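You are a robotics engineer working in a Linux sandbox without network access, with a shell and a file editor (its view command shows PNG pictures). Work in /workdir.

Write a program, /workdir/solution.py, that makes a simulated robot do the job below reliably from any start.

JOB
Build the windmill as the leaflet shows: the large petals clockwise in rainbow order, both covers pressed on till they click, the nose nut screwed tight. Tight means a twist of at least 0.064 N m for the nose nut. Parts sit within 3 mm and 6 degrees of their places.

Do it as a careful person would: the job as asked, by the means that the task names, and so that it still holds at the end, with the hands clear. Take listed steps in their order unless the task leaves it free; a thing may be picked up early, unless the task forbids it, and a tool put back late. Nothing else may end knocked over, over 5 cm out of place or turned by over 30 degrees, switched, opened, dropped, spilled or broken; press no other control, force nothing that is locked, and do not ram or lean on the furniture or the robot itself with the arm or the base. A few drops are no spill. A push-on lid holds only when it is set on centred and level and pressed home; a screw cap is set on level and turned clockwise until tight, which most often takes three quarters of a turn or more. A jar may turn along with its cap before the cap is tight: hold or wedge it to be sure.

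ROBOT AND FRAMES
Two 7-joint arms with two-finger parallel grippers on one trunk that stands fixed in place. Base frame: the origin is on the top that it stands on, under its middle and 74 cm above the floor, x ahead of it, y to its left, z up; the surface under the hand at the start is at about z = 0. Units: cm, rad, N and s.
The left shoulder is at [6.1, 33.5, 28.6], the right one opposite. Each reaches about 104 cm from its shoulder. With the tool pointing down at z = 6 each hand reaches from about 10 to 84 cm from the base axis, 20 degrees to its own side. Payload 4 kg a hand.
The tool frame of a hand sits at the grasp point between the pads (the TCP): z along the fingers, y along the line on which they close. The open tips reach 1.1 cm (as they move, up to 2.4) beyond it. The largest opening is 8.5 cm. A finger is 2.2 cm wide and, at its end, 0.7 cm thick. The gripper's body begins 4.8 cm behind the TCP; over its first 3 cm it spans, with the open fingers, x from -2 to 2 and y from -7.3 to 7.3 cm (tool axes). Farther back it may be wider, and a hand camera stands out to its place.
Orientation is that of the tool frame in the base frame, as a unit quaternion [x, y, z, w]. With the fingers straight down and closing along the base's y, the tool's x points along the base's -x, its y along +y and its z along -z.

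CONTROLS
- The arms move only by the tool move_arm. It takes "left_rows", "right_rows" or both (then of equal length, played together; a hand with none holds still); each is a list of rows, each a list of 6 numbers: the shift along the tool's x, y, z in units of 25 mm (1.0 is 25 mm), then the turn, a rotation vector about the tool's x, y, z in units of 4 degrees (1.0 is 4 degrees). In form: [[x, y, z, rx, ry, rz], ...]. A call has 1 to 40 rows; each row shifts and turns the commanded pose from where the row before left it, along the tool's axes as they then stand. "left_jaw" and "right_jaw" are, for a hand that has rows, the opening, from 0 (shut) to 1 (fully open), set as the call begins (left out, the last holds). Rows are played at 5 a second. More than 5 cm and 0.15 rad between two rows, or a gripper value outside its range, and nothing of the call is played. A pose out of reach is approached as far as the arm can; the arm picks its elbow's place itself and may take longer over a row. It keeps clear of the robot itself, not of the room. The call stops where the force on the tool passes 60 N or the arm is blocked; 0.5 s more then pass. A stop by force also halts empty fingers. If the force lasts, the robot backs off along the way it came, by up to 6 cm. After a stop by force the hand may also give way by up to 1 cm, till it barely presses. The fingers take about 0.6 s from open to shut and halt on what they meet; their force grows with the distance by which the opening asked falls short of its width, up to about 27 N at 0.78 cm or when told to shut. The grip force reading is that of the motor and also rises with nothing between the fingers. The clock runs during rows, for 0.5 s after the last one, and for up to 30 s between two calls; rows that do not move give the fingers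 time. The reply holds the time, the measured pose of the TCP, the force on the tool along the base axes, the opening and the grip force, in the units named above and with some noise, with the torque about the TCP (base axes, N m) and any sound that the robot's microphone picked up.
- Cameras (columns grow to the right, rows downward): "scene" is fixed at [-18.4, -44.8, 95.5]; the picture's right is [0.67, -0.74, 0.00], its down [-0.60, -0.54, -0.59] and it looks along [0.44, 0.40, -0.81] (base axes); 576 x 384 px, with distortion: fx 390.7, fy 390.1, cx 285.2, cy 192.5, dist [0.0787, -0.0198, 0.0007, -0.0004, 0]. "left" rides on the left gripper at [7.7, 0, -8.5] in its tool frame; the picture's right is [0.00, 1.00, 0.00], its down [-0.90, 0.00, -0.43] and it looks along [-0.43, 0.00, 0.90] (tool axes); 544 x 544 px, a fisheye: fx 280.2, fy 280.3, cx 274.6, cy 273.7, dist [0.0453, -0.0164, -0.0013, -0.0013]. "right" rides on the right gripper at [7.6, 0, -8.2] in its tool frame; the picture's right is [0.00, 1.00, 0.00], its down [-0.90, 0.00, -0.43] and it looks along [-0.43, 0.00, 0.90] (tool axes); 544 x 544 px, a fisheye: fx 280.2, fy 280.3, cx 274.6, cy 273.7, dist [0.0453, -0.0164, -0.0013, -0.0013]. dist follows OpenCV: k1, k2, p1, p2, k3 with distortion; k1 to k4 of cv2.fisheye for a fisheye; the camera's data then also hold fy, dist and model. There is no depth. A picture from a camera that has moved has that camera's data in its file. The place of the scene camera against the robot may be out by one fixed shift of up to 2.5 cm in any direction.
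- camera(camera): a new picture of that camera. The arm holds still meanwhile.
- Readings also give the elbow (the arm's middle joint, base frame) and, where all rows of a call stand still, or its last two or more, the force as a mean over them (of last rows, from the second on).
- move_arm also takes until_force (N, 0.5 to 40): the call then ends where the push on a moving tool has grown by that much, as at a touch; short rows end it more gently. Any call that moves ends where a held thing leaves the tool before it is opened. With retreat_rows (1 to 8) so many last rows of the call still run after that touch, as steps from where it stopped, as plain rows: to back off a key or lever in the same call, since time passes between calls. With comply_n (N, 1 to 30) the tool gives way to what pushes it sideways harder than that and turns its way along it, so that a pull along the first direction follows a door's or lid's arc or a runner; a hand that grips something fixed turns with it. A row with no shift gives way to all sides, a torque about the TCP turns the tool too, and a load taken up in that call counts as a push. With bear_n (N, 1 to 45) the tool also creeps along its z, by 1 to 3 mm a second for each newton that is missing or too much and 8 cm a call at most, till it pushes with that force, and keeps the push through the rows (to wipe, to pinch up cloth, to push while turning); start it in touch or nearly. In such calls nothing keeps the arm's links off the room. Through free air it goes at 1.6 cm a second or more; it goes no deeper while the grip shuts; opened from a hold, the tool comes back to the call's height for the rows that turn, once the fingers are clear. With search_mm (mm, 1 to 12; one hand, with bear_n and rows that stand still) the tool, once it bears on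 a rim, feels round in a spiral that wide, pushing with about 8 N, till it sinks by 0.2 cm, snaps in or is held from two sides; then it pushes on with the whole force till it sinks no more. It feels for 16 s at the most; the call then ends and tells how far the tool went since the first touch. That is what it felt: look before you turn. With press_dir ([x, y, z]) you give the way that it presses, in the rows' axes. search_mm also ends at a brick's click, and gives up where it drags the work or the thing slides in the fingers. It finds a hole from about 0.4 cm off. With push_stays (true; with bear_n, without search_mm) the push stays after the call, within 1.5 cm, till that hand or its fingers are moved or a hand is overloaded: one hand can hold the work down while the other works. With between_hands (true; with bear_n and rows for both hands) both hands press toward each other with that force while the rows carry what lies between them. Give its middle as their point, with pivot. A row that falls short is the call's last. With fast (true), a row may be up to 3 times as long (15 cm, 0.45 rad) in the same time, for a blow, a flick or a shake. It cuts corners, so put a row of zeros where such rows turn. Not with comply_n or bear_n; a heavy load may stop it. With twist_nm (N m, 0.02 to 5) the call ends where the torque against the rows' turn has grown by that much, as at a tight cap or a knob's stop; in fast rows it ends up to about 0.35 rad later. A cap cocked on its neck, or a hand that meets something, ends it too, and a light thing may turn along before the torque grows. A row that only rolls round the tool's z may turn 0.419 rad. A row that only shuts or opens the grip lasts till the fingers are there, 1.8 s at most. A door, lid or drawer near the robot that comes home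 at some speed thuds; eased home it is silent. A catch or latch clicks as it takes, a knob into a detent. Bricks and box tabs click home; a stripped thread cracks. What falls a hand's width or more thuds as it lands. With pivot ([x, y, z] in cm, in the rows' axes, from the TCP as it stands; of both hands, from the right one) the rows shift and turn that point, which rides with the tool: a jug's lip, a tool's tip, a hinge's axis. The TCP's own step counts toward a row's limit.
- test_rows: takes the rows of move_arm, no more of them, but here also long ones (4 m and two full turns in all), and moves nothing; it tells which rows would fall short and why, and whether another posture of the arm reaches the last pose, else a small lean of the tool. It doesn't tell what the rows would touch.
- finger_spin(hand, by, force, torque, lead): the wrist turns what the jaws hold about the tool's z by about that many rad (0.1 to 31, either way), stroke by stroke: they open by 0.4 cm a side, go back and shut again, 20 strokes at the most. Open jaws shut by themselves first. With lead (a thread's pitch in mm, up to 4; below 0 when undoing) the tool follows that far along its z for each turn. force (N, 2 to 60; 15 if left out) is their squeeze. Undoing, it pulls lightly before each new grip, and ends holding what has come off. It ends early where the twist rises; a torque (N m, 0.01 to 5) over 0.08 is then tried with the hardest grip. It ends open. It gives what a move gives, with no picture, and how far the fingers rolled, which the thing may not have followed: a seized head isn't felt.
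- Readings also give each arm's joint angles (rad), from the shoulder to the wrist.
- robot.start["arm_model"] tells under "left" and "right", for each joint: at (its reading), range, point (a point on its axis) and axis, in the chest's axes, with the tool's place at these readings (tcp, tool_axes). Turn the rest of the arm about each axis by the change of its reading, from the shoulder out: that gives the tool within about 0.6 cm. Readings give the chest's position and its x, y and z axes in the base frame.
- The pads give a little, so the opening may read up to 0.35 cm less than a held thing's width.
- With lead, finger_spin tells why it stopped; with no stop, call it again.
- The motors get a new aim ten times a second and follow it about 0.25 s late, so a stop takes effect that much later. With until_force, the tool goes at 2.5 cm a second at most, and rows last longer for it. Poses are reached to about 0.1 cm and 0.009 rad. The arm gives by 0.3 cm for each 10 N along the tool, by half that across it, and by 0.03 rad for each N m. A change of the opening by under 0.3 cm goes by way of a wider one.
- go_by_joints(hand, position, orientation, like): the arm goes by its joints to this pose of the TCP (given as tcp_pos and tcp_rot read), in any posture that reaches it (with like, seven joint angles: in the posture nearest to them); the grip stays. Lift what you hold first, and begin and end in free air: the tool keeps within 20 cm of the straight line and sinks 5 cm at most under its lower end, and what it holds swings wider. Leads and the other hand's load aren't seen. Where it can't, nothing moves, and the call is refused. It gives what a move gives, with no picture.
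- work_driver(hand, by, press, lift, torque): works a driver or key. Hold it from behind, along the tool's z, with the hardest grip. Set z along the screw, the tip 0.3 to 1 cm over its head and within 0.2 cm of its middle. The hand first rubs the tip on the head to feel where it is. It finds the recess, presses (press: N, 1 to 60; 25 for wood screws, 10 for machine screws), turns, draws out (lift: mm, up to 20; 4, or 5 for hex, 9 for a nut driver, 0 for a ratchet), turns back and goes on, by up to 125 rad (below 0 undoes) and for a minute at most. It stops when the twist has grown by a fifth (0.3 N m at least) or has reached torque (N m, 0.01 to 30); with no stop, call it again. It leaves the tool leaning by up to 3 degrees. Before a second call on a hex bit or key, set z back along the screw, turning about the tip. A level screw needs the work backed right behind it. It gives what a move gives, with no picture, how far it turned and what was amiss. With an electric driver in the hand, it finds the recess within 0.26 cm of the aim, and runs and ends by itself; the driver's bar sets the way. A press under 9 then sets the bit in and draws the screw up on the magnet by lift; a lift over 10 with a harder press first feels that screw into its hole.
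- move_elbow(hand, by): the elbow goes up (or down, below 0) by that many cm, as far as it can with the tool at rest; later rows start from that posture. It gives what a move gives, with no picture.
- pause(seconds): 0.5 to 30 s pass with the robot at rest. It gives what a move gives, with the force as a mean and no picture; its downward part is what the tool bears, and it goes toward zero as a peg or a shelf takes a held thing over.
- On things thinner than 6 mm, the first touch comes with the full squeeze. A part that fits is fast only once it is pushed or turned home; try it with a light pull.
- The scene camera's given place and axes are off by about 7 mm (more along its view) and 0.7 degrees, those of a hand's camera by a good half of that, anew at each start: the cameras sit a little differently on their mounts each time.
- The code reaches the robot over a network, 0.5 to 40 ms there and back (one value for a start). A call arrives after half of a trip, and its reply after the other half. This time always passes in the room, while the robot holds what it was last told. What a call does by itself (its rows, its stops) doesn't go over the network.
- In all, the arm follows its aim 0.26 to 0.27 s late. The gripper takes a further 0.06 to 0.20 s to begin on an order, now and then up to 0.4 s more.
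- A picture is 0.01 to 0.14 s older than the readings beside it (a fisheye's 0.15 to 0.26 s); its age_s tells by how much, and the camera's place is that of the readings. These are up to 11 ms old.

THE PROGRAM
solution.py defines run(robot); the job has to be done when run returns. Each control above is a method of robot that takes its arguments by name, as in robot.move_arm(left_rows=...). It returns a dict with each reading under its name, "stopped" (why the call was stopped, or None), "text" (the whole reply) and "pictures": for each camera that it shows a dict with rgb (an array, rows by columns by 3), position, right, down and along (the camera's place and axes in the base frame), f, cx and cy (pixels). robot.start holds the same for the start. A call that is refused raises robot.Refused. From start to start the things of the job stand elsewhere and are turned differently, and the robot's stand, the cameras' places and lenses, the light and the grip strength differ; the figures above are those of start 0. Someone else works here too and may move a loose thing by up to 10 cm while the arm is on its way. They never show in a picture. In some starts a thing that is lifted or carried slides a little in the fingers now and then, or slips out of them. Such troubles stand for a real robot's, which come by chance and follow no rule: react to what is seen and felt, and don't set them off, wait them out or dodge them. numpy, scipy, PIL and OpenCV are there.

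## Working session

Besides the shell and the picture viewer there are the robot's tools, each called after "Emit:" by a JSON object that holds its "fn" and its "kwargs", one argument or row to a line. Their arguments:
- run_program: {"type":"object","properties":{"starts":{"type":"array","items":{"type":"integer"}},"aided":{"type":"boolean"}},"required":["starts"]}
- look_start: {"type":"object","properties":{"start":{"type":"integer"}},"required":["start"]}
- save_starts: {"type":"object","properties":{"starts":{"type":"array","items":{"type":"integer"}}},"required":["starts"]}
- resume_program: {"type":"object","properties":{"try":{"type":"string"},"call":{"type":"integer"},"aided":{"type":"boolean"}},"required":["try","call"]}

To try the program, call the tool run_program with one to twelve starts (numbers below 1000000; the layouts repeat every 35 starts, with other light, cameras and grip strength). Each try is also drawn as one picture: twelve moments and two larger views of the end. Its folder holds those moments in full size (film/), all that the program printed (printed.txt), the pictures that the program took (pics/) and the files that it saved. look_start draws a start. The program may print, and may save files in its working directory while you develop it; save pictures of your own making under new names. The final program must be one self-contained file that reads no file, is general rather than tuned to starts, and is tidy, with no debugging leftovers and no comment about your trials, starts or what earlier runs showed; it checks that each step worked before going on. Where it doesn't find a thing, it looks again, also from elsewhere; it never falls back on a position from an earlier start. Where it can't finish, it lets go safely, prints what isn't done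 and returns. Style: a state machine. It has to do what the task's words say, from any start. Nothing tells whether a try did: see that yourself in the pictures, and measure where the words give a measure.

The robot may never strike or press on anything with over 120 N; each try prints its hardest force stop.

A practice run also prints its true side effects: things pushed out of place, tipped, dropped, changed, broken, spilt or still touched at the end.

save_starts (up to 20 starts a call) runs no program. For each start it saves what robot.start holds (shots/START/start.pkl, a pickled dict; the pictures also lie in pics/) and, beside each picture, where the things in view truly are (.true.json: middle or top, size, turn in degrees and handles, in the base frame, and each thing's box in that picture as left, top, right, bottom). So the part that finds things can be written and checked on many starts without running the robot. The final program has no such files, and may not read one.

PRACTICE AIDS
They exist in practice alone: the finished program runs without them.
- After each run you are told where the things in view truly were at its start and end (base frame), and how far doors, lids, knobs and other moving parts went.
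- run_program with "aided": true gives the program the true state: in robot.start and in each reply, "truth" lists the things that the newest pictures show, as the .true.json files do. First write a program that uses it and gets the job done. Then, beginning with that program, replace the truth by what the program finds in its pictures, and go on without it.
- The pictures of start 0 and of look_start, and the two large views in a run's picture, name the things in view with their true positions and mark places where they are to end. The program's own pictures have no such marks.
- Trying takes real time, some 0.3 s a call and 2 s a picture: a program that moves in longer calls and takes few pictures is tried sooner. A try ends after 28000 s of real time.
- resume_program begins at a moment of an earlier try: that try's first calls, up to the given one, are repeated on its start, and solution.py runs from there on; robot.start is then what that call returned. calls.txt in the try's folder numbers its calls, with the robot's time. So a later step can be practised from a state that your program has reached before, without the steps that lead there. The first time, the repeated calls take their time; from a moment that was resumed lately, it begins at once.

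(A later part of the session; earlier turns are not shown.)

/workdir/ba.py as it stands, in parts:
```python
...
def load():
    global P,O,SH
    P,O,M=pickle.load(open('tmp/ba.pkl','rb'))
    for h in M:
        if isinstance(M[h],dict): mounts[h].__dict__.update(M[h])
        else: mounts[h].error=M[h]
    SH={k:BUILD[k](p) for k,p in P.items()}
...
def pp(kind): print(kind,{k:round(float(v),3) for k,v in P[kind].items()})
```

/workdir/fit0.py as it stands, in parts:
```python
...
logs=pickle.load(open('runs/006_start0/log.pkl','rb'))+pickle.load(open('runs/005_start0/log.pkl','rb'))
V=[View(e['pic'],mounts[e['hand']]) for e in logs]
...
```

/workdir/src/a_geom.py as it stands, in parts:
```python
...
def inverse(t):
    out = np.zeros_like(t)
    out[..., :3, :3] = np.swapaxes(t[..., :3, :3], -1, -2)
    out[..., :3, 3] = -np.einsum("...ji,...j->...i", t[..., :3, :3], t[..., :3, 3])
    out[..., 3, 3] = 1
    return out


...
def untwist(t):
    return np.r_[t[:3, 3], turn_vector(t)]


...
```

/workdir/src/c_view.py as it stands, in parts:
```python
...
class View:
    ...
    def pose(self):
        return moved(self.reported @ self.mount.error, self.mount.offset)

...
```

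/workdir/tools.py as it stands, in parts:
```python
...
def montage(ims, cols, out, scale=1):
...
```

```bash
cd /workdir && cat fit0.py ba.py tools.py
```

```text
exec(open('/workdir/src/a_geom.py').read()); exec(open('/workdir/src/b_shape.py').read()); exec(open('/workdir/src/c_view.py').read())
import pickle, json
from tools import montage
np.set_printoptions(precision=3,suppress=True,linewidth=170)
mounts={'left':Mount(),'right':Mount()}
logs=pickle.load(open('runs/006_start0/log.pkl','rb'))+pickle.load(open('runs/005_start0/log.pkl','rb'))
V=[View(e['pic'],mounts[e['hand']]) for e in logs]
for v,e in zip(V,logs): v.hand=e['hand']; v.name=e['name']
def grip_mask(v):
    m=np.zeros((544,544),np.uint8)
    cv2.fillPoly(m,[np.array([[0,400],[60,365],[130,350],[135,325],[165,303],[205,305],[208,350],[195,385],[215,420],[335,420],[365,385],[352,350],[358,305],[395,303],[425,325],[440,355],[500,360],[544,400],[544,544],[0,544]])],1)
    return m
GM=grip_mask(None)
def visible(shape,T,v,others=(),creases=True):
    eye=apply(inverse(T),v.pose[:3,3]); to=unit(eye-shape.points)
    d1=(to*shape.normals[0]).sum(1); d2=(to*shape.normals[1]).sum(1)
    sil=d1*d2<0; cre=shape.sharp&(d1>.2)&(d2>.2)&creases
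    i=np.flatnonzero(sil|cre); i=i[~shape.hits(eye,shape.points[i],.1)]
    P=apply(T,shape.points[i]); uv=v.pixels(P); ok=v.inside(uv)
    ok[ok]&=GM[uv[ok,1].astype(int),uv[ok,0].astype(int)]==0
    for s2,T2 in others:
        Ti=inverse(T2); ok&=~s2.hits(apply(Ti,v.pose[:3,3]),apply(Ti,P),.1)
    return i[ok],sil[i[ok]]
def measure(v,P,Tn,reach,sil):
    uv=v.pixels(P); t=unit(v.pixels(P+.01*Tn)-uv); n=np.c_[-t[:,1],t[:,0]]
    s=np.arange(-reach-1,reach+1.01,.5)
    pix=uv[:,None,None]+n[:,None,None]*s[None,:,None,None]+t[:,None,None]*np.array([-1,0,1.])[None,None,:,None]
    prof=sample(v.smooth,pix).mean(2); d=prof[:,2:]-prof[:,:-2]; u=unit(prof[:,1:-1]); g=length(d-(.65*sil)[:,None,None]*u*(d*u).sum(-1,keepdims=True))*(1+sil[:,None]); s=s[1:-1]
    peak=(g[:,1:-1]>=g[:,2:])&(g[:,1:-1]>g[:,:-2]); sc=peak*g[:,1:-1]*np.exp(-.5*(s[1:-1]/(.7*reach))**2)
    k=sc.argmax(1)+1; r=np.arange(len(k)); a,b,c=g[r,k-1],g[r,k],g[r,k+1]
    off=s[k]+.25*(a-c)/np.minimum(a-2*b+c,-1e-6)
    w=np.clip((b-2)/10,0,1)*(sc.max(1)>0)
    return uv+n*np.clip(off,-reach,reach)[:,None],n,w
def draw(v,items,centre,half,zoom):
    c=v.pixels(np.array(centre,float)); M=np.array([[zoom,0,zoom*(half-c[0])],[0,zoom,zoom*(half-c[1])]])
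    im=cv2.warpAffine(v.rgb[...,::-1].copy(),M,(int(2*half*zoom),)*2,flags=cv2.INTER_CUBIC)
    im=(255*(im/255)**.75).astype(np.uint8)
    for s,T in items:
        i,sil=visible(s,T,v,[x for x in items if x[0] is not s])
        for p,q in zip(v.pixels(apply(T,s.points[i]))@M[:,:2].T+M[:,2],sil): cv2.circle(im,(int(p[0]*8),int(p[1]*8)),8,(255,0,255) if q else (255,255,0),-1,cv2.LINE_AA,3)
    return im[::-1,::-1].copy()
def best_views(centre,n,maxd=30):
    out=[]
    for k,v in enumerate(V):
        uv=v.pixels(np.array(centre,float)); d=length(v.pose[:3,3]-centre)
        if v.inside(uv,30) and not GM[int(uv[1]),int(uv[0])] and d<maxd: out.append((d,k))
    return [k for d,k in sorted(out)[:n]]
exec(open('fit0.py').read())
from scipy.interpolate import CubicSpline
def hub(n):
    def f(p):
        S=[drum((p['r'],0),(p['r'],p['t']),n=64),drum((p['br'],p['t']),(p['br'],p['bz'])),drum((p['nr'],p['bz']),(p['nr'],p['nz']))]; rims=[circle(p['bore'],p['nz'])]
        for k in range(n):
            T=turn(Z*2*np.pi*k/n)@shift(p['sr'])
            S.append(apply(T,box((-p['sx'],p['sx']),(-p['sy'],p['sy']),(p['t'],p['sz'])))); rims.append(apply(T,oblong((-p['hx'],p['hx']),(-p['hy'],p['hy']),p['sz'])))
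        return Shape(S,rims)
    return f
def cover(p): return Shape([drum((p['r'],0),(p['r'],p['t']),n=64),drum((p['kr'],p['t']),(p['kr'],p['kz']))],[circle(p['bore'],p['kz'])])
def collar(p): return Shape([drum((p['r'],0),(p['r'],p['h']))],[circle(p['bore'],p['h'])])
def nut(p): return Shape([drum((p['r'],0),(p['r'],p['h1'])),drum((p['r2'],p['h1']),(p['r2'],p['h']))])
def cradle(p):
    S=[box((p['x0'],p['x1']),(-p['w'],p['w']),(0,p['t'])),box((p['g0'],p['g1']),(-p['gw'],p['gw']),(p['t'],p['gz'])),
       drum((p['ar'],p['gz']),(p['ar'],p['az']),n=16),drum((p['tr'],p['az']),(p['tr'],p['tz']),n=16),
       box((p['c0'],p['c1']),(-p['cw'],p['cw']),(p['t'],p['cz'])),
       apply(shift(0,0,p['sz'])@turn(Y*np.pi/2),drum((p['sr'],p['g1']),(p['sr'],25),(.1,27.3),n=16)),
       box((p['d0'],p['d1']),(p['dy0'],p['dy1']),(p['t'],p['dz'])),box((p['d0'],p['d1']),(-p['dy1'],-p['dy0']),(p['t'],p['dz']))]
    return Shape(S)
def rack(p):
    S=[box((-p['l'],p['l']),(-p['w'],p['w']),(0,p['t']))]
    for k in (-1,0,1): S.append(box((k*p['d']-p['sx'],k*p['d']+p['sx']),(-p['sy'],p['sy']),(p['t'],p['sz'])))
    return Shape(S)
US=np.array([0,.05,.12,.2,.3,.42,.54,.66,.77,.86,.93,.975])
def outline(p):
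    n=len(US); L=p['L']; x=p['x0']+US*L
    a=np.c_[x,[p[f'wa{i}'] for i in range(n)],[p[f'ha{i}'] for i in range(n)]]; b=np.c_[x,[-p[f'wb{i}'] for i in range(n)],[p[f'hb{i}'] for i in range(n)]]
    K=np.r_[a,[[p['x0']+L,0,p['ht']]],b[::-1]]
    return apply(shift(0,0,p['bz'])@turn(X*p['pitch']),K)
def petal(p):
    K=outline(p); t=np.arange(len(K)); ring=CubicSpline(np.r_[0,np.cumsum(length(np.diff(K,axis=0)))],K)(np.interp(np.arange(0,len(K)-.99,1/3),t,np.r_[0,np.cumsum(length(np.diff(K,axis=0)))]))
    return Shape([box((-p['hx'],p['hx']),(-p['hy'],p['hy']),(0,p['hz'])),np.r_[box((-p['px'],p['px']),(-p['py'],p['py']),(p['ch']-p['pz'],0)),oblong((p['cw']-p['px'],p['px']-p['cw']),(p['cw']-p['py'],p['py']-p['cw']),-p['pz'])]],sheets=[ring])
def petal0(L,W,pitch,**k):
    w=np.interp(US,[0,.05,.3,.5,.62,.77,.9,.975],[.13,.16,.62,.93,1,.9,.62,.3])*W
    p=dict(hx=.75,hy=.6,hz=1.3,px=.6,py=.4,pz=1.5,x0=.75,L=L,bz=.65,pitch=pitch,ht=0); p.update(k)
    for i in range(len(US)): p[f'wa{i}']=p[f'wb{i}']=w[i]; p[f'ha{i}']=p[f'hb{i}']=0
    return p
BUILD=dict(lhub=hub(6),shub=hub(3),lcover=cover,scover=cover,collar=collar,nut=nut,cradle=cradle,rack=rack,srack=rack,lpetal=petal,spetal=petal)
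def zyx(c,yaw,pitch=0,roll=0): return shift(*c)@turn(Z*rad(yaw))@turn(Y*rad(pitch))@turn(X*rad(roll))
def fresh():
    P=dict(lhub=dict(r=4.4,t=.2,br=1.05,bz=3.55,nr=.6,nz=4.05,bore=.4,sr=3.3,sx=.95,sy=.72,sz=1.9,hx=.75,hy=.52),
      shub=dict(r=3.5,t=.2,br=1.05,bz=3.55,nr=.6,nz=4.05,bore=.4,sr=2.4,sx=.95,sy=.72,sz=1.9,hx=.75,hy=.52),
      lcover=dict(r=4,t=.2,kr=1.12,kz=1.5,bore=.4),scover=dict(r=3.1,t=.2,kr=1.12,kz=1.5,bore=.4),collar=dict(r=.9,h=1.4,bore=.4),nut=dict(r=1.3,h1=1.1,r2=1.2,h=1.8),
      cradle=dict(x0=-2.6,x1=16.8,w=3.4,t=.6,g0=-1.2,g1=2.3,gw=1.2,gz=2.6,ar=.3,az=14.2,tr=.25,tz=15.3,c0=-2.2,c1=3.3,cw=2.2,cz=2.4,sz=1.6,sr=.45,d0=11,d1=13,dy0=.55,dy1=1.6,dz=2.2),
      rack=dict(l=9.9,w=1.35,t=.6,d=8.5,sx=.95,sy=1.2,sz=2.2),srack=dict(l=7.5,w=1.35,t=.6,d=6,sx=.95,sy=1.2,sz=2.2),
      lpetal=petal0(9.2,4.1,rad(34)),spetal=petal0(5,2.3,rad(-34)))
    def lp(c,yaw,roll): return zyx(c,yaw,0,roll)@shift(-4.6,0,-.65)
    O=dict(lhub=['lhub',zyx([13.7,30.9,0],85),'B'],lhubA=['lhub',zyx([19.7,33.6,0],82),'A'],shub=['shub',zyx([16.1,-41.2,0],-1),''],lcover=['lcover',zyx([32.6,48.1,0],0),''],scover=['scover',zyx([29.9,-36.7,0],0),''],
      collar=['collar',zyx([25.2,1.9,0],0),''],nut=['nut',zyx([14.3,20.1,0],0),''],cradle=['cradle',zyx([34,-3,0],0),''],
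      rackL=['rack',zyx([33.4,16,0],0),''],rackR=['rack',zyx([33.4,-22,0],0),''],srack=['srack',zyx([48.8,-19,0],90),''],
      yellow=['lpetal',zyx([41.9,-22,2.4],-90,3),''],green=['lpetal',zyx([36.2,29.1,1.2],-125,6,-38)@shift(-4.6,0,-.65),''],purple=['lpetal',zyx([17.5,5.1,1.2],80,6,-38)@shift(-4.6,0,-.65),''],
      red=['lpetal',zyx([41.2,7.5,1.2],-170,6,-38)@shift(-4.6,0,-.65),''],blue=['lpetal',zyx([30.4,-18,2.3],-74,-5,-27)@shift(-4.6,0,-.65),''],
      s1=['spetal',zyx([59.1,-31.5,1.4],138,-15,-81)@shift(-2.5,0,-.3),''],s2=['spetal',zyx([41.6,-13.5,1.4],106,-15,-81)@shift(-2.5,0,-.3),''],s3=['spetal',zyx([53.9,-16.3,1.4],-124,-15,-81)@shift(-2.5,0,-.3),''])
    return P,O
def views_for(o,n=8,maxd=30):
    sh=SH[o[0]]; ks=best_views(apply(o[1],sh.middle),99,maxd)
    ks=[k for k in ks if not(o[2]=='A' and k>=58) and not (o[2]=='B' and k<58)]
    keep=[]; ks=[k for k in ks if k not in (13,14,17,18,20,26,28,42,48,53,56,96,109,50,36)]
    for k in ks:
        if all(gap(V[k].pose,V[j].pose)[0]>1.5 for j in keep): keep.append(k)
    return keep[:n]
def show(names,n=4,out='tmp/m.png',size=480,focus=None):
    ims=[]
    for name in names:
        o=O[name]; sh=SH[o[0]]; c=apply(o[1],sh.middle if focus is None else focus[0]); r=sh.radius if focus is None else focus[1]; ks=views_for(o,n)
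        for k in ks:
            half=min(270,1.05*r/length(V[k].pose[:3,3]-c)*280+5); im=cv2.resize(draw(V[k],[(sh,o[1])],c,half,size/2/half),(size,size)); cv2.putText(im,f'{name} {k}',(5,20),0,.6,(255,255,255),1); ims.append(im)
        ims+=[np.zeros((size,size,3),np.uint8)]*(-len(ks)%4)
    montage(ims,4,out)
VR={}
def load():
    global P,O,SH
    P,O,M=pickle.load(open('tmp/ba.pkl','rb'))
    for h in M:
        if isinstance(M[h],dict): mounts[h].__dict__.update(M[h])
        else: mounts[h].error=M[h]
    SH={k:BUILD[k](p) for k,p in P.items()}
def save(): pickle.dump((P,O,{h:m.__dict__ for h,m in mounts.items()}),open('tmp/ba.pkl','wb'))
def adjust(names,reach,shape=(),mount=False,nv=10,prior=.1,maxd=30):
    idx={}; n=0
    for name in names: idx[name]=n; n+=6
    for h in mounts: idx[h]=n; n+=10
    pert={}
    for kind,keys in dict(shape).items():
        for key in keys:
            idx[kind,key]=n; n+=1; s=BUILD[kind]({**P[kind],key:P[kind][key]+.002}); b=SH[kind]
            f=lambda s: np.c_[s.points,.3*np.abs(s.tangents),.05*(s.normals[0]+s.normals[1])]
            pert[kind,key]=s.points[cKDTree(f(s)).query(f(b))[1]]
    H=np.zeros((n,n)); g=np.zeros(n); rep={}; VR.clear()
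    for name in names:
        kind,T,_=O[name]; sh=SH[kind]; allr=[]
        for k in views_for(O[name],nv,maxd):
            v=V[k]; i,sil=visible(sh,T,v,[(SH[o[0]],o[1]) for m,o in O.items() if m!=name and o[2]!=('B' if k<58 else 'A') and o[0] in('lpetal','spetal','cradle')])
            if len(i)<5: continue
            Pw=apply(T,sh.points[i]); tgt,nn,w=measure(v,Pw,sh.tangents[i]@T[:3,:3].T,reach,sil&(kind not in('collar','rack','srack','cradle')))
            f=lambda Q:((v.pixels(Q)-tgt)*nn).sum(1); r=f(Pw); J=np.zeros((len(i),n))
            for a in range(6):
                e=np.eye(6)[a]*1e-4; J[:,idx[name]+a]=(f(apply(T@twist(e),sh.points[i]))-r)/1e-4
                if mount:
                    E=v.mount.error; v.mount.error=E@twist(e); J[:,idx[v.hand]+a]=(f(Pw)-r)/1e-4; v.mount.error=E
            if mount:
                for a in range(3): J[:,idx[v.hand]+6+a]=(f(Pw-np.eye(3)[a]*1e-4)-r)/1e-4
                if mount>1: v.mount.zoom+=1e-5; J[:,idx[v.hand]+9]=(f(Pw)-r)/1e-5; v.mount.zoom-=1e-5
            for (kd,key),pp in pert.items():
                if kd==kind: J[:,idx[kd,key]]=np.clip((f(apply(T,pp[i]))-r)/.002,-200,200)
            w=w/(1+(r/(reach/4))**2)*min(1,20/length(v.pose[:3,3]-T[:3,3]))**2; H+=J.T@(J*w[:,None]); g+=J.T@(w*r); allr.append(r); VR.setdefault(k,[]).append((nn,r,w))
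        rep[name]=round(float(np.median(np.abs(np.concatenate(allr)))),2) if allr else None
        a=idx[name]; H[a:a+6,a:a+6]+=np.diag([10,10,10,100,100,100])
        if 'petal' not in kind:
            e=np.r_[T[2,3],turn_vector(turn(-Z*yaw_of(T))@T)[:2]]; H[a+2:a+5,a+2:a+5]+=np.eye(3)*1e9; g[a+2:a+5]+=1e9*e
    for key,a in idx.items():
        if isinstance(key,tuple): H[a,a]+=1/prior**2
    for h in mounts:
        a=idx[h]+6; H[a:a+3,a:a+3]+=np.eye(3)*100; g[a:a+3]+=100*mounts[h].offset
    x=-np.linalg.solve(H+1e-3*np.eye(n),g)
    for name in names: O[name][1]=O[name][1]@twist(x[idx[name]:idx[name]+6])
    if mount:
        for h in mounts: mounts[h].error=mounts[h].error@twist(x[idx[h]:idx[h]+6]); mounts[h].offset=mounts[h].offset+x[idx[h]+6:idx[h]+9]; mounts[h].zoom+=x[idx[h]+9]
    for key,a in idx.items():
        if isinstance(key,tuple): P[key[0]][key[1]]+=x[a]
    for kind in dict(shape): SH[kind]=BUILD[kind](P[kind])
    return rep
def pp(kind): print(kind,{k:round(float(v),3) for k,v in P[kind].items()})
import cv2, numpy as np, json, pickle, sys
def montage(ims, cols, out, scale=1):
    h=max(i.shape[0] for i in ims); w=max(i.shape[1] for i in ims)
    rows=(len(ims)+cols-1)//cols
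    M=np.zeros((rows*h,cols*w,3),np.uint8)
    for k,i in enumerate(ims):
        M[k//cols*h:k//cols*h+i.shape[0],k%cols*w:k%cols*w+i.shape[1]]=i
    if scale!=1: M=cv2.resize(M,None,fx=scale,fy=scale,interpolation=cv2.INTER_CUBIC if scale>1 else cv2.INTER_AREA)
    cv2.imwrite(out,M)
```

View /workdir/start0/pics/000_scene.png

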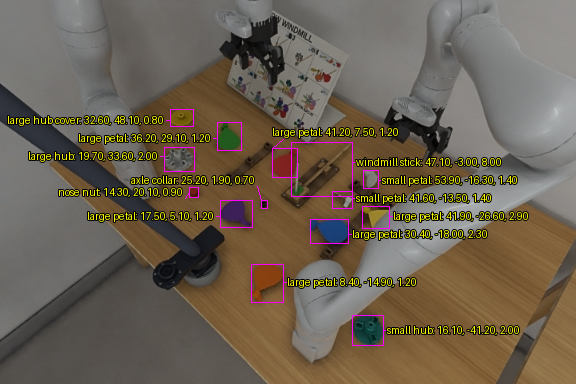

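```bash
cd /workdir && cat > tmp/v.py <<'E'
exec(open('ba.py').read()); load()
ims=[V[k].rgb[...,::-1].copy() for k in (5,7,9,11,4,6,12,15,22)]
montage(ims,3,'tmp/m.png')
for k in P: pp(k)
print(len(V),[ (k,v.name,v.hand) for k,v in enumerate(V)])
E
python3 tmp/v.py; cat shots/0/pics/*scene.true.json | head -c 3000; ls shots/0 shots/0/pics
```

```text
lhub {'r': 4.407, 't': 0.3, 'br': 1.1, 'bz': 3.5, 'nr': 0.6, 'nz': 4.05, 'bore': 0.387, 'sr': 3.205, 'sx': 0.94, 'sy': 0.736, 'sz': 1.98, 'hx': 0.645, 'hy': 0.443}
shub {'r': 3.494, 't': 0.3, 'br': 1.1, 'bz': 3.5, 'nr': 0.6, 'nz': 4.05, 'bore': 0.378, 'sr': 2.299, 'sx': 0.917, 'sy': 0.718, 'sz': 1.98, 'hx': 0.649, 'hy': 0.482}
lcover {'r': 3.983, 't': 0.3, 'kr': 1.18, 'kz': 1.5, 'bore': 0.378}
scover {'r': 3.079, 't': 0.3, 'kr': 1.18, 'kz': 1.5, 'bore': 0.392}
collar {'r': 0.877, 'h': 1.4, 'bore': 0.397}
nut {'r': 1.296, 'h1': 1.1, 'r2': 1.17, 'h': 1.78}
cradle {'x0': -2.592, 'x1': 16.987, 'w': 3.473, 't': 0.582, 'g0': -1.276, 'g1': 2.403, 'gw': 1.353, 'gz': 2.428, 'ar': 0.362, 'az': 14.244, 'tr': 0.253, 'tz': 15.276, 'c0': -2.182, 'c1': 3.385, 'cw': 2.215, 'cz': 2.39, 'sz': 1.647, 'sr': 0.504, 'd0': 11.985, 'd1': 14.48, 'dy0': 0.638, 'dy1': 1.736, 'dz': 2.102}
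rack {'l': 10.076, 'w': 1.382, 't': 0.727, 'd': 8.501, 'sx': 0.911, 'sy': 1.135, 'sz': 2.445}
srack {'l': 7.291, 'w': 1.356, 't': 0.753, 'd': 5.93, 'sx': 1.043, 'sy': 1.31, 'sz': 2.271}
lpetal {'hx': 0.772, 'hy': 0.569, 'hz': 1.43, 'px': 0.591, 'py': 0.38, 'pz': 1.719, 'x0': 0.786, 'L': 9.095, 'bz': 0.866, 'pitch': 0.493, 'ht': -0.115, 'wa0': 0.525, 'wb0': 0.591, 'ha0': -0.083, 'hb0': -0.055, 'wa1': 0.651, 'wb1': 0.677, 'ha1': -0.082, 'hb1': -0.085, 'wa2': 1.105, 'wb2': 1.124, 'ha2': -0.06, 'hb2': -0.093, 'wa3': 1.75, 'wb3': 1.762, 'ha3': -0.033, 'hb3': -0.058, 'wa4': 2.5, 'wb4': 2.488, 'ha4': 0.018, 'hb4': 0.015, 'wa5': 3.263, 'wb5': 3.229, 'ha5': 0.089, 'hb5': 0.093, 'wa6': 3.769, 'wb6': 3.734, 'ha6': 0.144, 'hb6': 0.147, 'wa7': 3.895, 'wb7': 3.872, 'ha7': 0.155, 'hb7': 0.162, 'wa8': 3.554, 'wb8': 3.553, 'ha8': 0.117, 'hb8': 0.125, 'wa9': 2.857, 'wb9': 2.865, 'ha9': 0.046, 'hb9': 0.057, 'wa10': 1.951, 'wb10': 1.969, 'ha10': -0.029, 'hb10': -0.011, 'wa11': 1.033, 'wb11': 1.061, 'ha11': -0.097, 'hb11': -0.068, 'ch': 0.15, 'cw': 0.12}
spetal {'hx': 0.785, 'hy': 0.561, 'hz': 1.469, 'px': 0.607, 'py': 0.402, 'pz': 1.73, 'x0': 0.65, 'L': 5.061, 'bz': 0.802, 'pitch': -0.5, 'ht': -0.022, 'wa0': 0.35, 'wb0': 0.294, 'ha0': -0.036, 'hb0': -0.026, 'wa1': 0.514, 'wb1': 0.516, 'ha1': -0.068, 'hb1': -0.038, 'wa2': 0.661, 'wb2': 0.662, 'ha2': 0.003, 'hb2': -0.03, 'wa3': 1.003, 'wb3': 1.012, 'ha3': -0.004, 'hb3': -0.024, 'wa4': 1.471, 'wb4': 1.454, 'ha4': 0.036, 'hb4': -0.003, 'wa5': 1.935, 'wb5': 1.855, 'ha5': 0.061, 'hb5': 0.069, 'wa6': 2.258, 'wb6': 2.178, 'ha6': 0.085, 'hb6': 0.074, 'wa7': 2.346, 'wb7': 2.275, 'ha7': 0.089, 'hb7': 0.084, 'wa8': 2.146, 'wb8': 2.09, 'ha8': 0.07, 'hb8': 0.069, 'wa9': 1.751, 'wb9': 1.678, 'ha9': 0.052, 'hb9': 0.056, 'wa10': 1.202, 'wb10': 1.147, 'ha10':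 0.014, 'hb10': 0.0, 'wa11': 0.64, 'wb11': 0.602, 'ha11': -0.025, 'hb11': -0.016, 'ch': 0.15, 'cw': 0.12}
129 [(0, 'grip', 'right'), (1, 'grip', 'right'), (2, 'grip', 'right'), (3, 'grip', 'right'), (4, 'grip', 'right'), (5, 'self', 'left'), (6, 'grip', 'right'), (7, 'self', 'left'), (8, 'grip', 'right'), (9, 'self', 'left'), (10, 'grip', 'right'), (11, 'self', 'left'), (12, 'axle', 'left'), (13, 'axle', 'left'), (14, 'axle', 'left'), (15, 'axle', 'left'), (16, 'axle', 'left'), (17, 'axle', 'left'), (18, 'cradle', 'left'), (19, 'cradle', 'left'), (20, 'cradle', 'left'), (21, 'green', 'left'), (22, 'green', 'left'), (23, 'green', 'left'), (24, 'green', 'left'), (25, 'green', 'left'), (26, 'nut', 'left'), (27, 'nut', 'left'), (28, 'rack', 'left'), (29, 'rack', 'left'), (30, 'rack', 'left'), (31, 'purple', 'left'), (32, 'purple', 'left'), (33, 'purple', 'left'), (34, 'collar', 'left'), (35, 'spetal2', 'right'), (36, 'spetal2', 'right'), (37, 'spetal2', 'right'), (38, 'spetal2', 'right'), (39, 'spetal2', 'right'), (40, 'spetal2', 'right'), (41, 'spetal2', 'right'), (42, 'spetal2', 'right'), (43, 'shub', 'right'), (44, 'shub', 'right'), (45, 'scover', 'right'), (46, 'scover', 'right'), (47, 'scover', 'right'), (48, 'blue', 'right'), (49, 'blue', 'right'), (50, 'blue', 'right'), (51, 'axle', 'right'), (52, 'axle', 'right'), (53, 'axle', 'right'), (54, 'axle', 'right'), (55, 'axle', 'right'), (56, 'cradle', 'right'), (57, 'cradle', 'right'), (58, 'lhub', 'left'), (59, 'lhub', 'left'), (60, 'lhub', 'left'), (61, 'lhub', 'left'), (62, 'lhub', 'left'), (63, 'lhub', 'left'), (64, 'lhub', 'left'), (65, 'lhub', 'left'), (66, 'lcover', 'left'), (67, 'lcover', 'left'), (68, 'lcover', 'left'), (69, 'lcover', 'left'), (70, 'lcover', 'left'), (71, 'green', 'left'), (72, 'green', 'left'),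 (73, 'green', 'left'), (74, 'green', 'left'), (75, 'green', 'left'), (76, 'green', 'left'), (77, 'green', 'left'), (78, 'green', 'left'), (79, 'green', 'left'), (80, 'green', 'left'), (81, 'nut', 'left'), (82, 'nut', 'left'), (83, 'nut', 'left'), (84, 'nut', 'left'), (85, 'rack', 'left'), (86, 'rack', 'left'), (87, 'rack', 'left'), (88, 'rack', 'left'), (89, 'rack', 'left'), (90, 'yellow', 'right'), (91, 'yellow', 'right'), (92, 'yellow', 'right'), (93, 'yellow', 'right'), (94, 'yellow', 'right'), (95, 'yellow', 'right'), (96, 'yellow', 'right'), (97, 'spetal', 'right'), (98, 'spetal', 'right'), (99, 'spetal', 'right'), (100, 'spetal', 'right'), (101, 'spetal', 'right'), (102, 'spetal', 'right'), (103, 'spetal2', 'right'), (104, 'spetal2', 'right'), (105, 'spetal2', 'right'), (106, 'spetal2', 'right'), (107, 'spetal2', 'right'), (108, 'spetal2', 'right'), (109, 'spetal2', 'right'), (110, 'shub', 'right'), (111, 'shub', 'right'), (112, 'shub', 'right'), (113, 'shub', 'right'), (114, 'shub', 'right'), (115, 'scover', 'right'), (116, 'scover', 'right'), (117, 'scover', 'right'), (118, 'collar', 'right'), (119, 'collar', 'right'), (120, 'collar', 'right'), (121, 'axle', 'right'), (122, 'axle', 'right'), (123, 'axle', 'right'), (124, 'axle', 'right'), (125, 'axle', 'right'), (126, 'axlebase', 'right'), (127, 'axlebase', 'right'), (128, 'axlebase', 'right')]
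{"time_s": 0.0, "things": [{"name": "axle collar", "centre": [25.2, 1.9, 0.7], "size": [1.8, 1.8, 1.4], "yaw": 125.0, "tilt": 0, "foot_top_z": [0.0, 1.4], "box": [261, 200, 267, 208]}, {"name": "large hub", "centre": [19.7, 33.6, 2.0], "size": [8.8, 8.8, 4.0], "yaw": 82.0, "tilt": 0, "foot_top_z": [0.0, 4.1], "box": [164, 147, 194, 171]}, {"name": "large petal", "centre": [41.2, 7.5, 1.2], "size": [10.7, 6.9, 4.6], "yaw": -170.0, "tilt": 39, "foot_top_z": [-3.8, 6.1], "box": [272, 148, 297, 177]}, {"name": "large petal", "centre": [8.4, -14.9, 1.2], "size": [10.7, 6.9, 4.6], "yaw": 14.0, "tilt": 38, "foot_top_z": [-3.8, 6.1], "box": [251, 264, 283, 302]}, {"name": "large petal", "centre": [41.9, -26.6, 2.9], "size": [10.7, 6.9, 4.6], "yaw": -90.0, "tilt": 3, "foot_top_z": [0.4, 5.5], "box": [362, 206, 389, 228]}, {"name": "large petal", "centre": [36.2, 29.1, 1.2], "size": [10.7, 6.9, 4.6], "yaw": -125.0, "tilt": 38, "foot_top_z": [-3.8, 6.1], "box": [217, 122, 241, 150]}, {"name": "large petal", "centre": [30.4, -18.0, 2.3], "size": [10.7, 6.9, 4.6], "yaw": -74.0, "tilt": 27, "foot_top_z": [-1.4, 6.0], "box": [310, 219, 348, 243]}, {"name": "large petal", "centre": [17.5, 5.1, 1.2], "size": [10.7, 6.9, 4.6], "yaw": 80.0, "tilt": 38, "foot_top_z": [-3.8, 6.1], "box": [220, 200, 252, 227]}, {"name": "small hub", "centre": [16.1, -41.2, 2.0], "size": [7.0, 7.0, 4.0], "yaw": -1.0, "tilt": 0, "foot_top_z": [0.0, 4.1], "box": [352, 315, 383, 345]}, {"name": "small petal", "centre": [41.6, -13.5, 1.4], "size": [6.5, 4.1, 3.7], "yaw": 106.0, "tilt": 81, "foot_top_z": [-1.6, 4.4], "box": [332, 191, 352, 208]}, {"name": "small petal", "centre": [59.1, -31.5, 1.4], "size": [6.5, 4.1, 3.7], "yaw": 138.0, "tilt": 81, "foot_top_z": [-1.6, 4.4]}, {"name": "small petal", "centre": [53.9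, -16.3, 1.4], "size": [6.5, 4.1, 3.7], "yaw": -124.0, "tilt": 81, "foot_top_z": [-1.6, 4.4], "box": [363, 170, 378, 188]}, {"name": "large hub cover", "centre": [32.6, 48.1, 0.8], "size": [8.0, 8.0, 1.5], "yaw": 79.0, "tilt": 0, "foot_top_z": [0.0, 1.5], "box": [170, 109, 193, 126]}, {"name": "small hub cover", "centre": [29.9, -36.7, 0.8], "size": [6.2, 6.2, 1.5], "yaw": -118.0, "tilt": 0, "foot_top_z": [0.0, 1.5]}, {"name": "nose nut", "centre": [14.3, 20.1, 0.9], "size": [2.6, 2.6, 1.8], "yaw": 147.0, "tilt": 0, "foot_top_z": [0.0, 1.8], "box": [189, 187, 198, 197]}, {"name": "windmill stick", "centre": [47.1, -3.0, 8.0], "size": [2.4, 28.6, 14.7], "yaw": -90.0, "tilt": 0, "foot_top_z": [0.6, 15.3], "box": [291, 142, 352, 196]}]}shots/0:
pics
start.pkl

shots/0/pics:
000_left.json
000_left.png
000_left.true.json
000_right.json
000_right.png
000_right.true.json
000_scene.json
000_scene.png
000_scene.true.json
```

View /workdir/tmp/m.png

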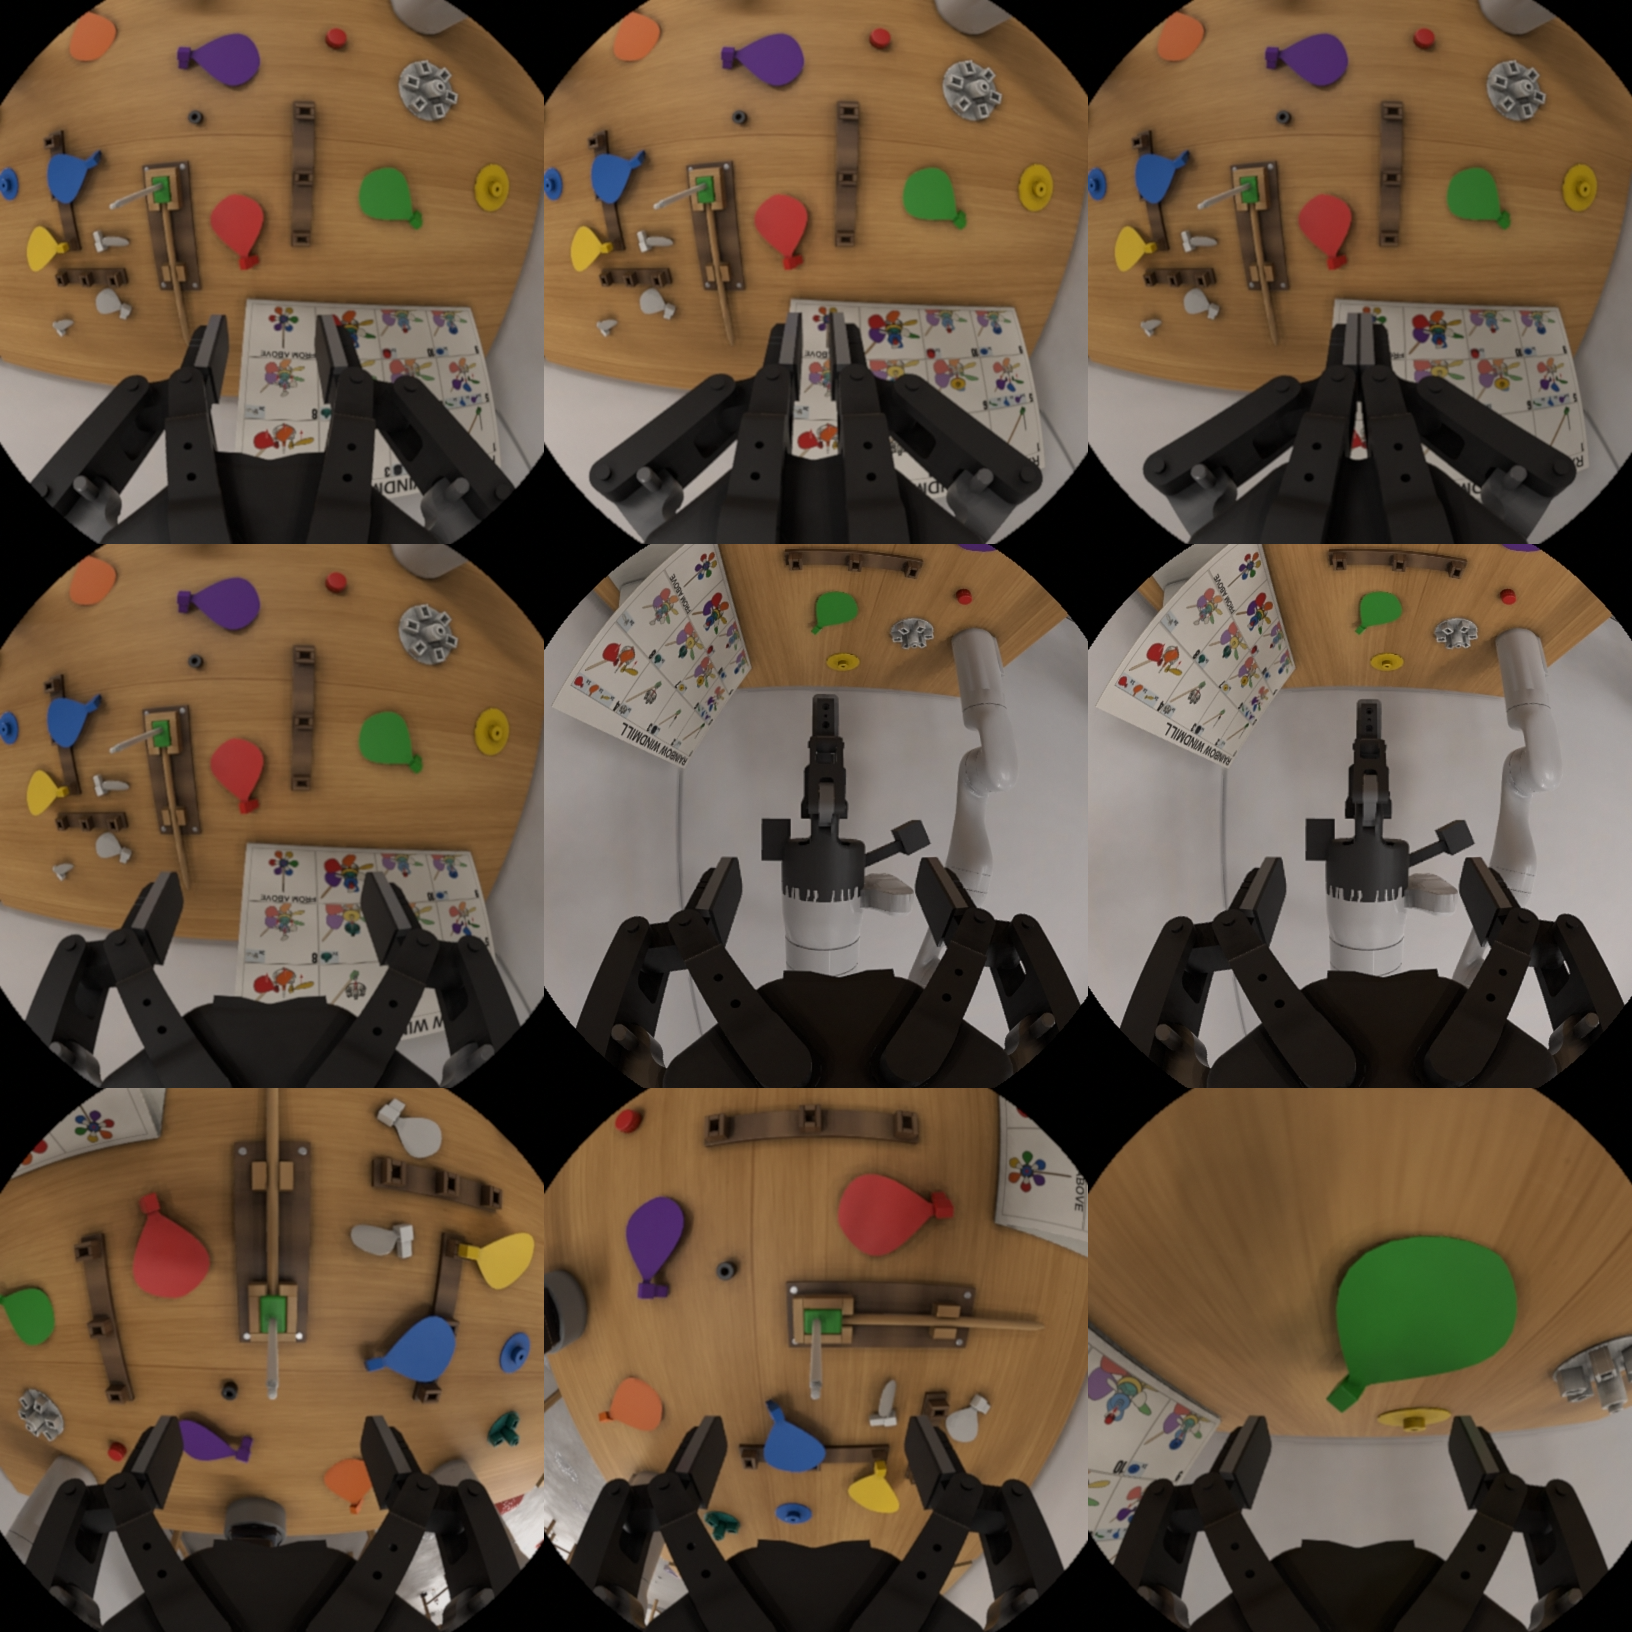

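```bash
cd /workdir && cat > tmp/v.py <<'E'
exec(open('ba.py').read()); load()
for h in ('left','right'):
  for rng in (range(0,58),range(58,129)):
    D=[];Pp=[]
    for k in rng:
        e=logs[k]
        if e['hand']!=h: continue
        T=pose(e['p'],e['R']); D.append(untwist(inverse(T)@V[k].reported)); Pp.append(untwist(inverse(T)@V[k].pose))
    D=np.array(D); Pp=np.array(Pp); print(h,len(D),D.mean(0),D.std(0)*[1,1,1,1000,1000,1000],Pp.mean(0),Pp.std(0)*[1,1,1,1000,1000,1000])
for s in range(25):
    st=pickle.load(open(f'shots/{s}/start.pkl','rb'))
    th={}
    for c in ('scene','left','right'):
        for t in json.load(open(f'shots/{s}/pics/000_{c}.true.json'))['things']: th[(t['name'],tuple(t['centre']))]=t
    stick=[t['centre'][:2] for t in th.values() if 'stick' in t['name']]
    lf=[(t['centre'],t['size'],t['yaw'],t['tilt']) for t in th.values() if 'leaf' in t['name']]
    print(s,st['left_tcp_pos'],st['right_tcp_pos'],st['left_tcp_rot'],stick,lf)
print(set(k[0] for k in th))
print(st.keys())
E
python3 tmp/v.py
```

```text
left 27 [ 7.703  0.02  -8.437 -0.35  -0.348  1.542] [0.052 0.045 0.026 1.304 1.489 0.704] [ 8.326  0.163 -8.789 -0.355 -0.351  1.543] [0.022 0.022 0.018 1.304 1.489 0.705]
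left 32 [ 7.675 -0.036 -8.422 -0.349 -0.348  1.542] [0.055 0.047 0.024 1.449 1.325 0.94 ] [ 8.318  0.139 -8.775 -0.354 -0.351  1.542] [0.026 0.033 0.019 1.449 1.325 0.942]
right 31 [ 7.539  0.023 -8.289 -0.349 -0.348  1.542] [0.031 0.024 0.026 1.147 0.823 0.565] [ 7.893 -0.62  -9.414 -0.353 -0.344  1.536] [0.025 0.024 0.025 1.145 0.823 0.566]
right 39 [ 7.575  0.009 -8.304 -0.349 -0.349  1.541] [0.04  0.029 0.023 1.059 1.038 0.745] [ 7.905 -0.613 -9.424 -0.353 -0.345  1.535] [0.023 0.024 0.018 1.059 1.036 0.745]
0 [35.74, 11.82, 35.79] [48.23, -25.09, 26.97] [0.0, 1.0, 0.0, 0.0] [[47.1, -3.0]] []
1 [44.08, 13.12, 34.51] [49.77, -38.61, 27.3] [0.0, 1.0, 0.0, 0.0] [] [([63.9, 20.8, 13.3], [42.0, 19.3, 26.5], -89.0, 0)]
2 [45.55, 6.31, 36.41] [54.57, -41.32, 26.33] [0.0, 1.0, 0.0, 0.0] [] [([64.4, 12.5, 13.3], [42.0, 19.3, 26.5], -92.0, 0)]
3 [42.79, 57.01, 28.58] [45.23, 8.25, 27.51] [0.0, 1.0, 0.0, 0.0] [] [([58.1, 47.6, 13.3], [42.0, 19.3, 26.5], -90.0, 0)]
4 [41.53, 46.99, 32.93] [37.62, -0.03, 36.2] [0.0, 1.0, 0.0, 0.0] [] [([60.3, 49.8, 13.3], [42.0, 19.3, 26.5], -89.0, 0)]
5 [44.54, 11.37, 33.3] [47.51, -26.38, 28.3] [0.0, 1.0, 0.0, 0.0] [] [([63.8, 23.6, 13.3], [42.0, 19.3, 26.5], -94.0, 0)]
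6 [43.14, 15.87, 28.75] [47.47, -26.47, 29.77] [0.0, 1.0, 0.0, 0.0] [] [([62.2, 24.0, 13.3], [42.0, 19.3, 26.5], -88.0, 0)]
7 [36.95, 7.09, 34.52] [45.04, -30.43, 29.56] [0.001, 1.0, -0.001, 0.0] [[42.1, 2.0]] []
8 [45.5, 6.64, 36.43] [43.2, -32.99, 31.52] [0.0, 1.0, -0.001, 0.0] [] [([62.7, 19.2, 13.3], [42.0, 19.3, 26.5], -91.0, 0)]
9 [54.23, -3.14, 28.62] [42.87, -46.14, 36.38] [0.0, 1.0, 0.0, 0.0] [] [([64.2, 6.6, 13.3], [42.0, 19.3, 26.5], -93.0, 0)]
10 [43.7, 14.33, 26.86] [44.95, -30.57, 26.66] [0.0, 1.0, 0.0, 0.0] [] [([64.8, 24.4, 13.3], [42.0, 19.3, 26.5], -90.0, 0)]
11 [45.58, 6.01, 36.43] [44.53, -44.13, 25.72] [0.0, 1.0, 0.0, 0.001] [] [([63.2, 16.9, 13.3], [42.0, 19.3, 26.5], -94.0, 0)]
12 [45.4, 7.37, 33.77] [39.0, -37.85, 29.72] [0.0, 1.0, -0.001, 0.0] [[47.1, -3.0]] []
13 [39.82, 23.01, 34.46] [43.87, -13.77, 27.68] [0.0, 1.0, 0.0, 0.0] [[47.1, 7.0]] []
14 [36.77, 7.97, 33.9] [50.3, -36.38, 29.55] [0.0, 1.0, 0.0, 0.0] [[42.1, 2.0]] []
15 [50.44, 37.22, 27.84] [36.9, -7.37, 35.66] [0.001, 1.0, 0.0, 0.001] [] [([63.3, 42.0, 13.3], [42.0, 19.3, 26.5], -89.0, 0)]
16 [46.67, 27.9, 32.3] [43.15, -15.99, 25.75] [0.0, 1.0, 0.0, 0.001] [[47.1, 17.0]] []
17 [45.26, -8.09, 31.66] [39.62, -46.64, 28.49] [0.0, 1.0, 0.0, 0.0] [[42.1, -18.0]] []
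18 [43.11, 61.69, 25.85] [37.54, 2.23, 27.72] [0.0, 1.0, 0.0, 0.0] [[47.1, 17.0]] []
19 [46.0, 0.43, 36.36] [37.07, -27.19, 35.11] [0.0, 1.0, 0.0, 0.0] [[47.1, -13.0]] []
20 [47.75, 40.67, 31.61] [37.62, -0.2, 25.59] [0.0, 1.0, 0.0, 0.0] [[47.1, 7.0]] []
21 [36.36, 9.63, 36.19] [48.46, -24.61, 30.61] [0.0, 1.0, 0.0, 0.0] [[47.1, -3.0]] []
22 [45.81, -3.71, 36.37] [47.72, -42.55, 26.8] [0.0, 1.0, 0.0, 0.0] [[47.1, -18.0]] []
23 [28.18, 75.06, 28.45] [37.5, -2.93, 32.25] [0.0, 1.0, 0.0, 0.0] [[47.1, 17.0]] []
24 [43.42, 15.1, 34.7] [48.32, -24.82, 28.63] [0.0, 1.0, 0.0, 0.0] [] [([64.5, 24.5, 13.3], [42.0, 19.3, 26.5], -93.0, 0)]
{'axle collar', 'small hub', 'large hub cover', 'nose nut', 'large hub', 'large petal', 'leaflet', 'small petal', 'small hub cover'}
dict_keys(['stopped', 'text', 't', 'left_tcp_pos', 'left_tcp_rot', 'left_contact_force', 'left_torque', 'left_gripper_width', 'left_grasp_force', 'left_joint angles', 'left_elbow', 'right_tcp_pos', 'right_tcp_rot', 'right_contact_force', 'right_torque', 'right_gripper_width', 'right_grasp_force', 'right_joint angles', 'right_elbow', 'chest position', 'chest axes', 'pictures', 'arm_model'])
```

```bash
cd /workdir && cat > tmp/v.py <<'E'
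from tools import *
ims=[]
for s in range(0,20):
    st=pickle.load(open(f'shots/{s}/start.pkl','rb'))
    h='left' if abs(st['left_tcp_pos'][1])<abs(st['right_tcp_pos'][1]) else 'right'
    ims.append(st['pictures'][h]['rgb'][:440,:,::-1].copy())
montage(ims,4,'tmp/m.png',.85)
E
python3 -c "exec(open('tmp/v.py').read())"
```

```text
(no output)
```

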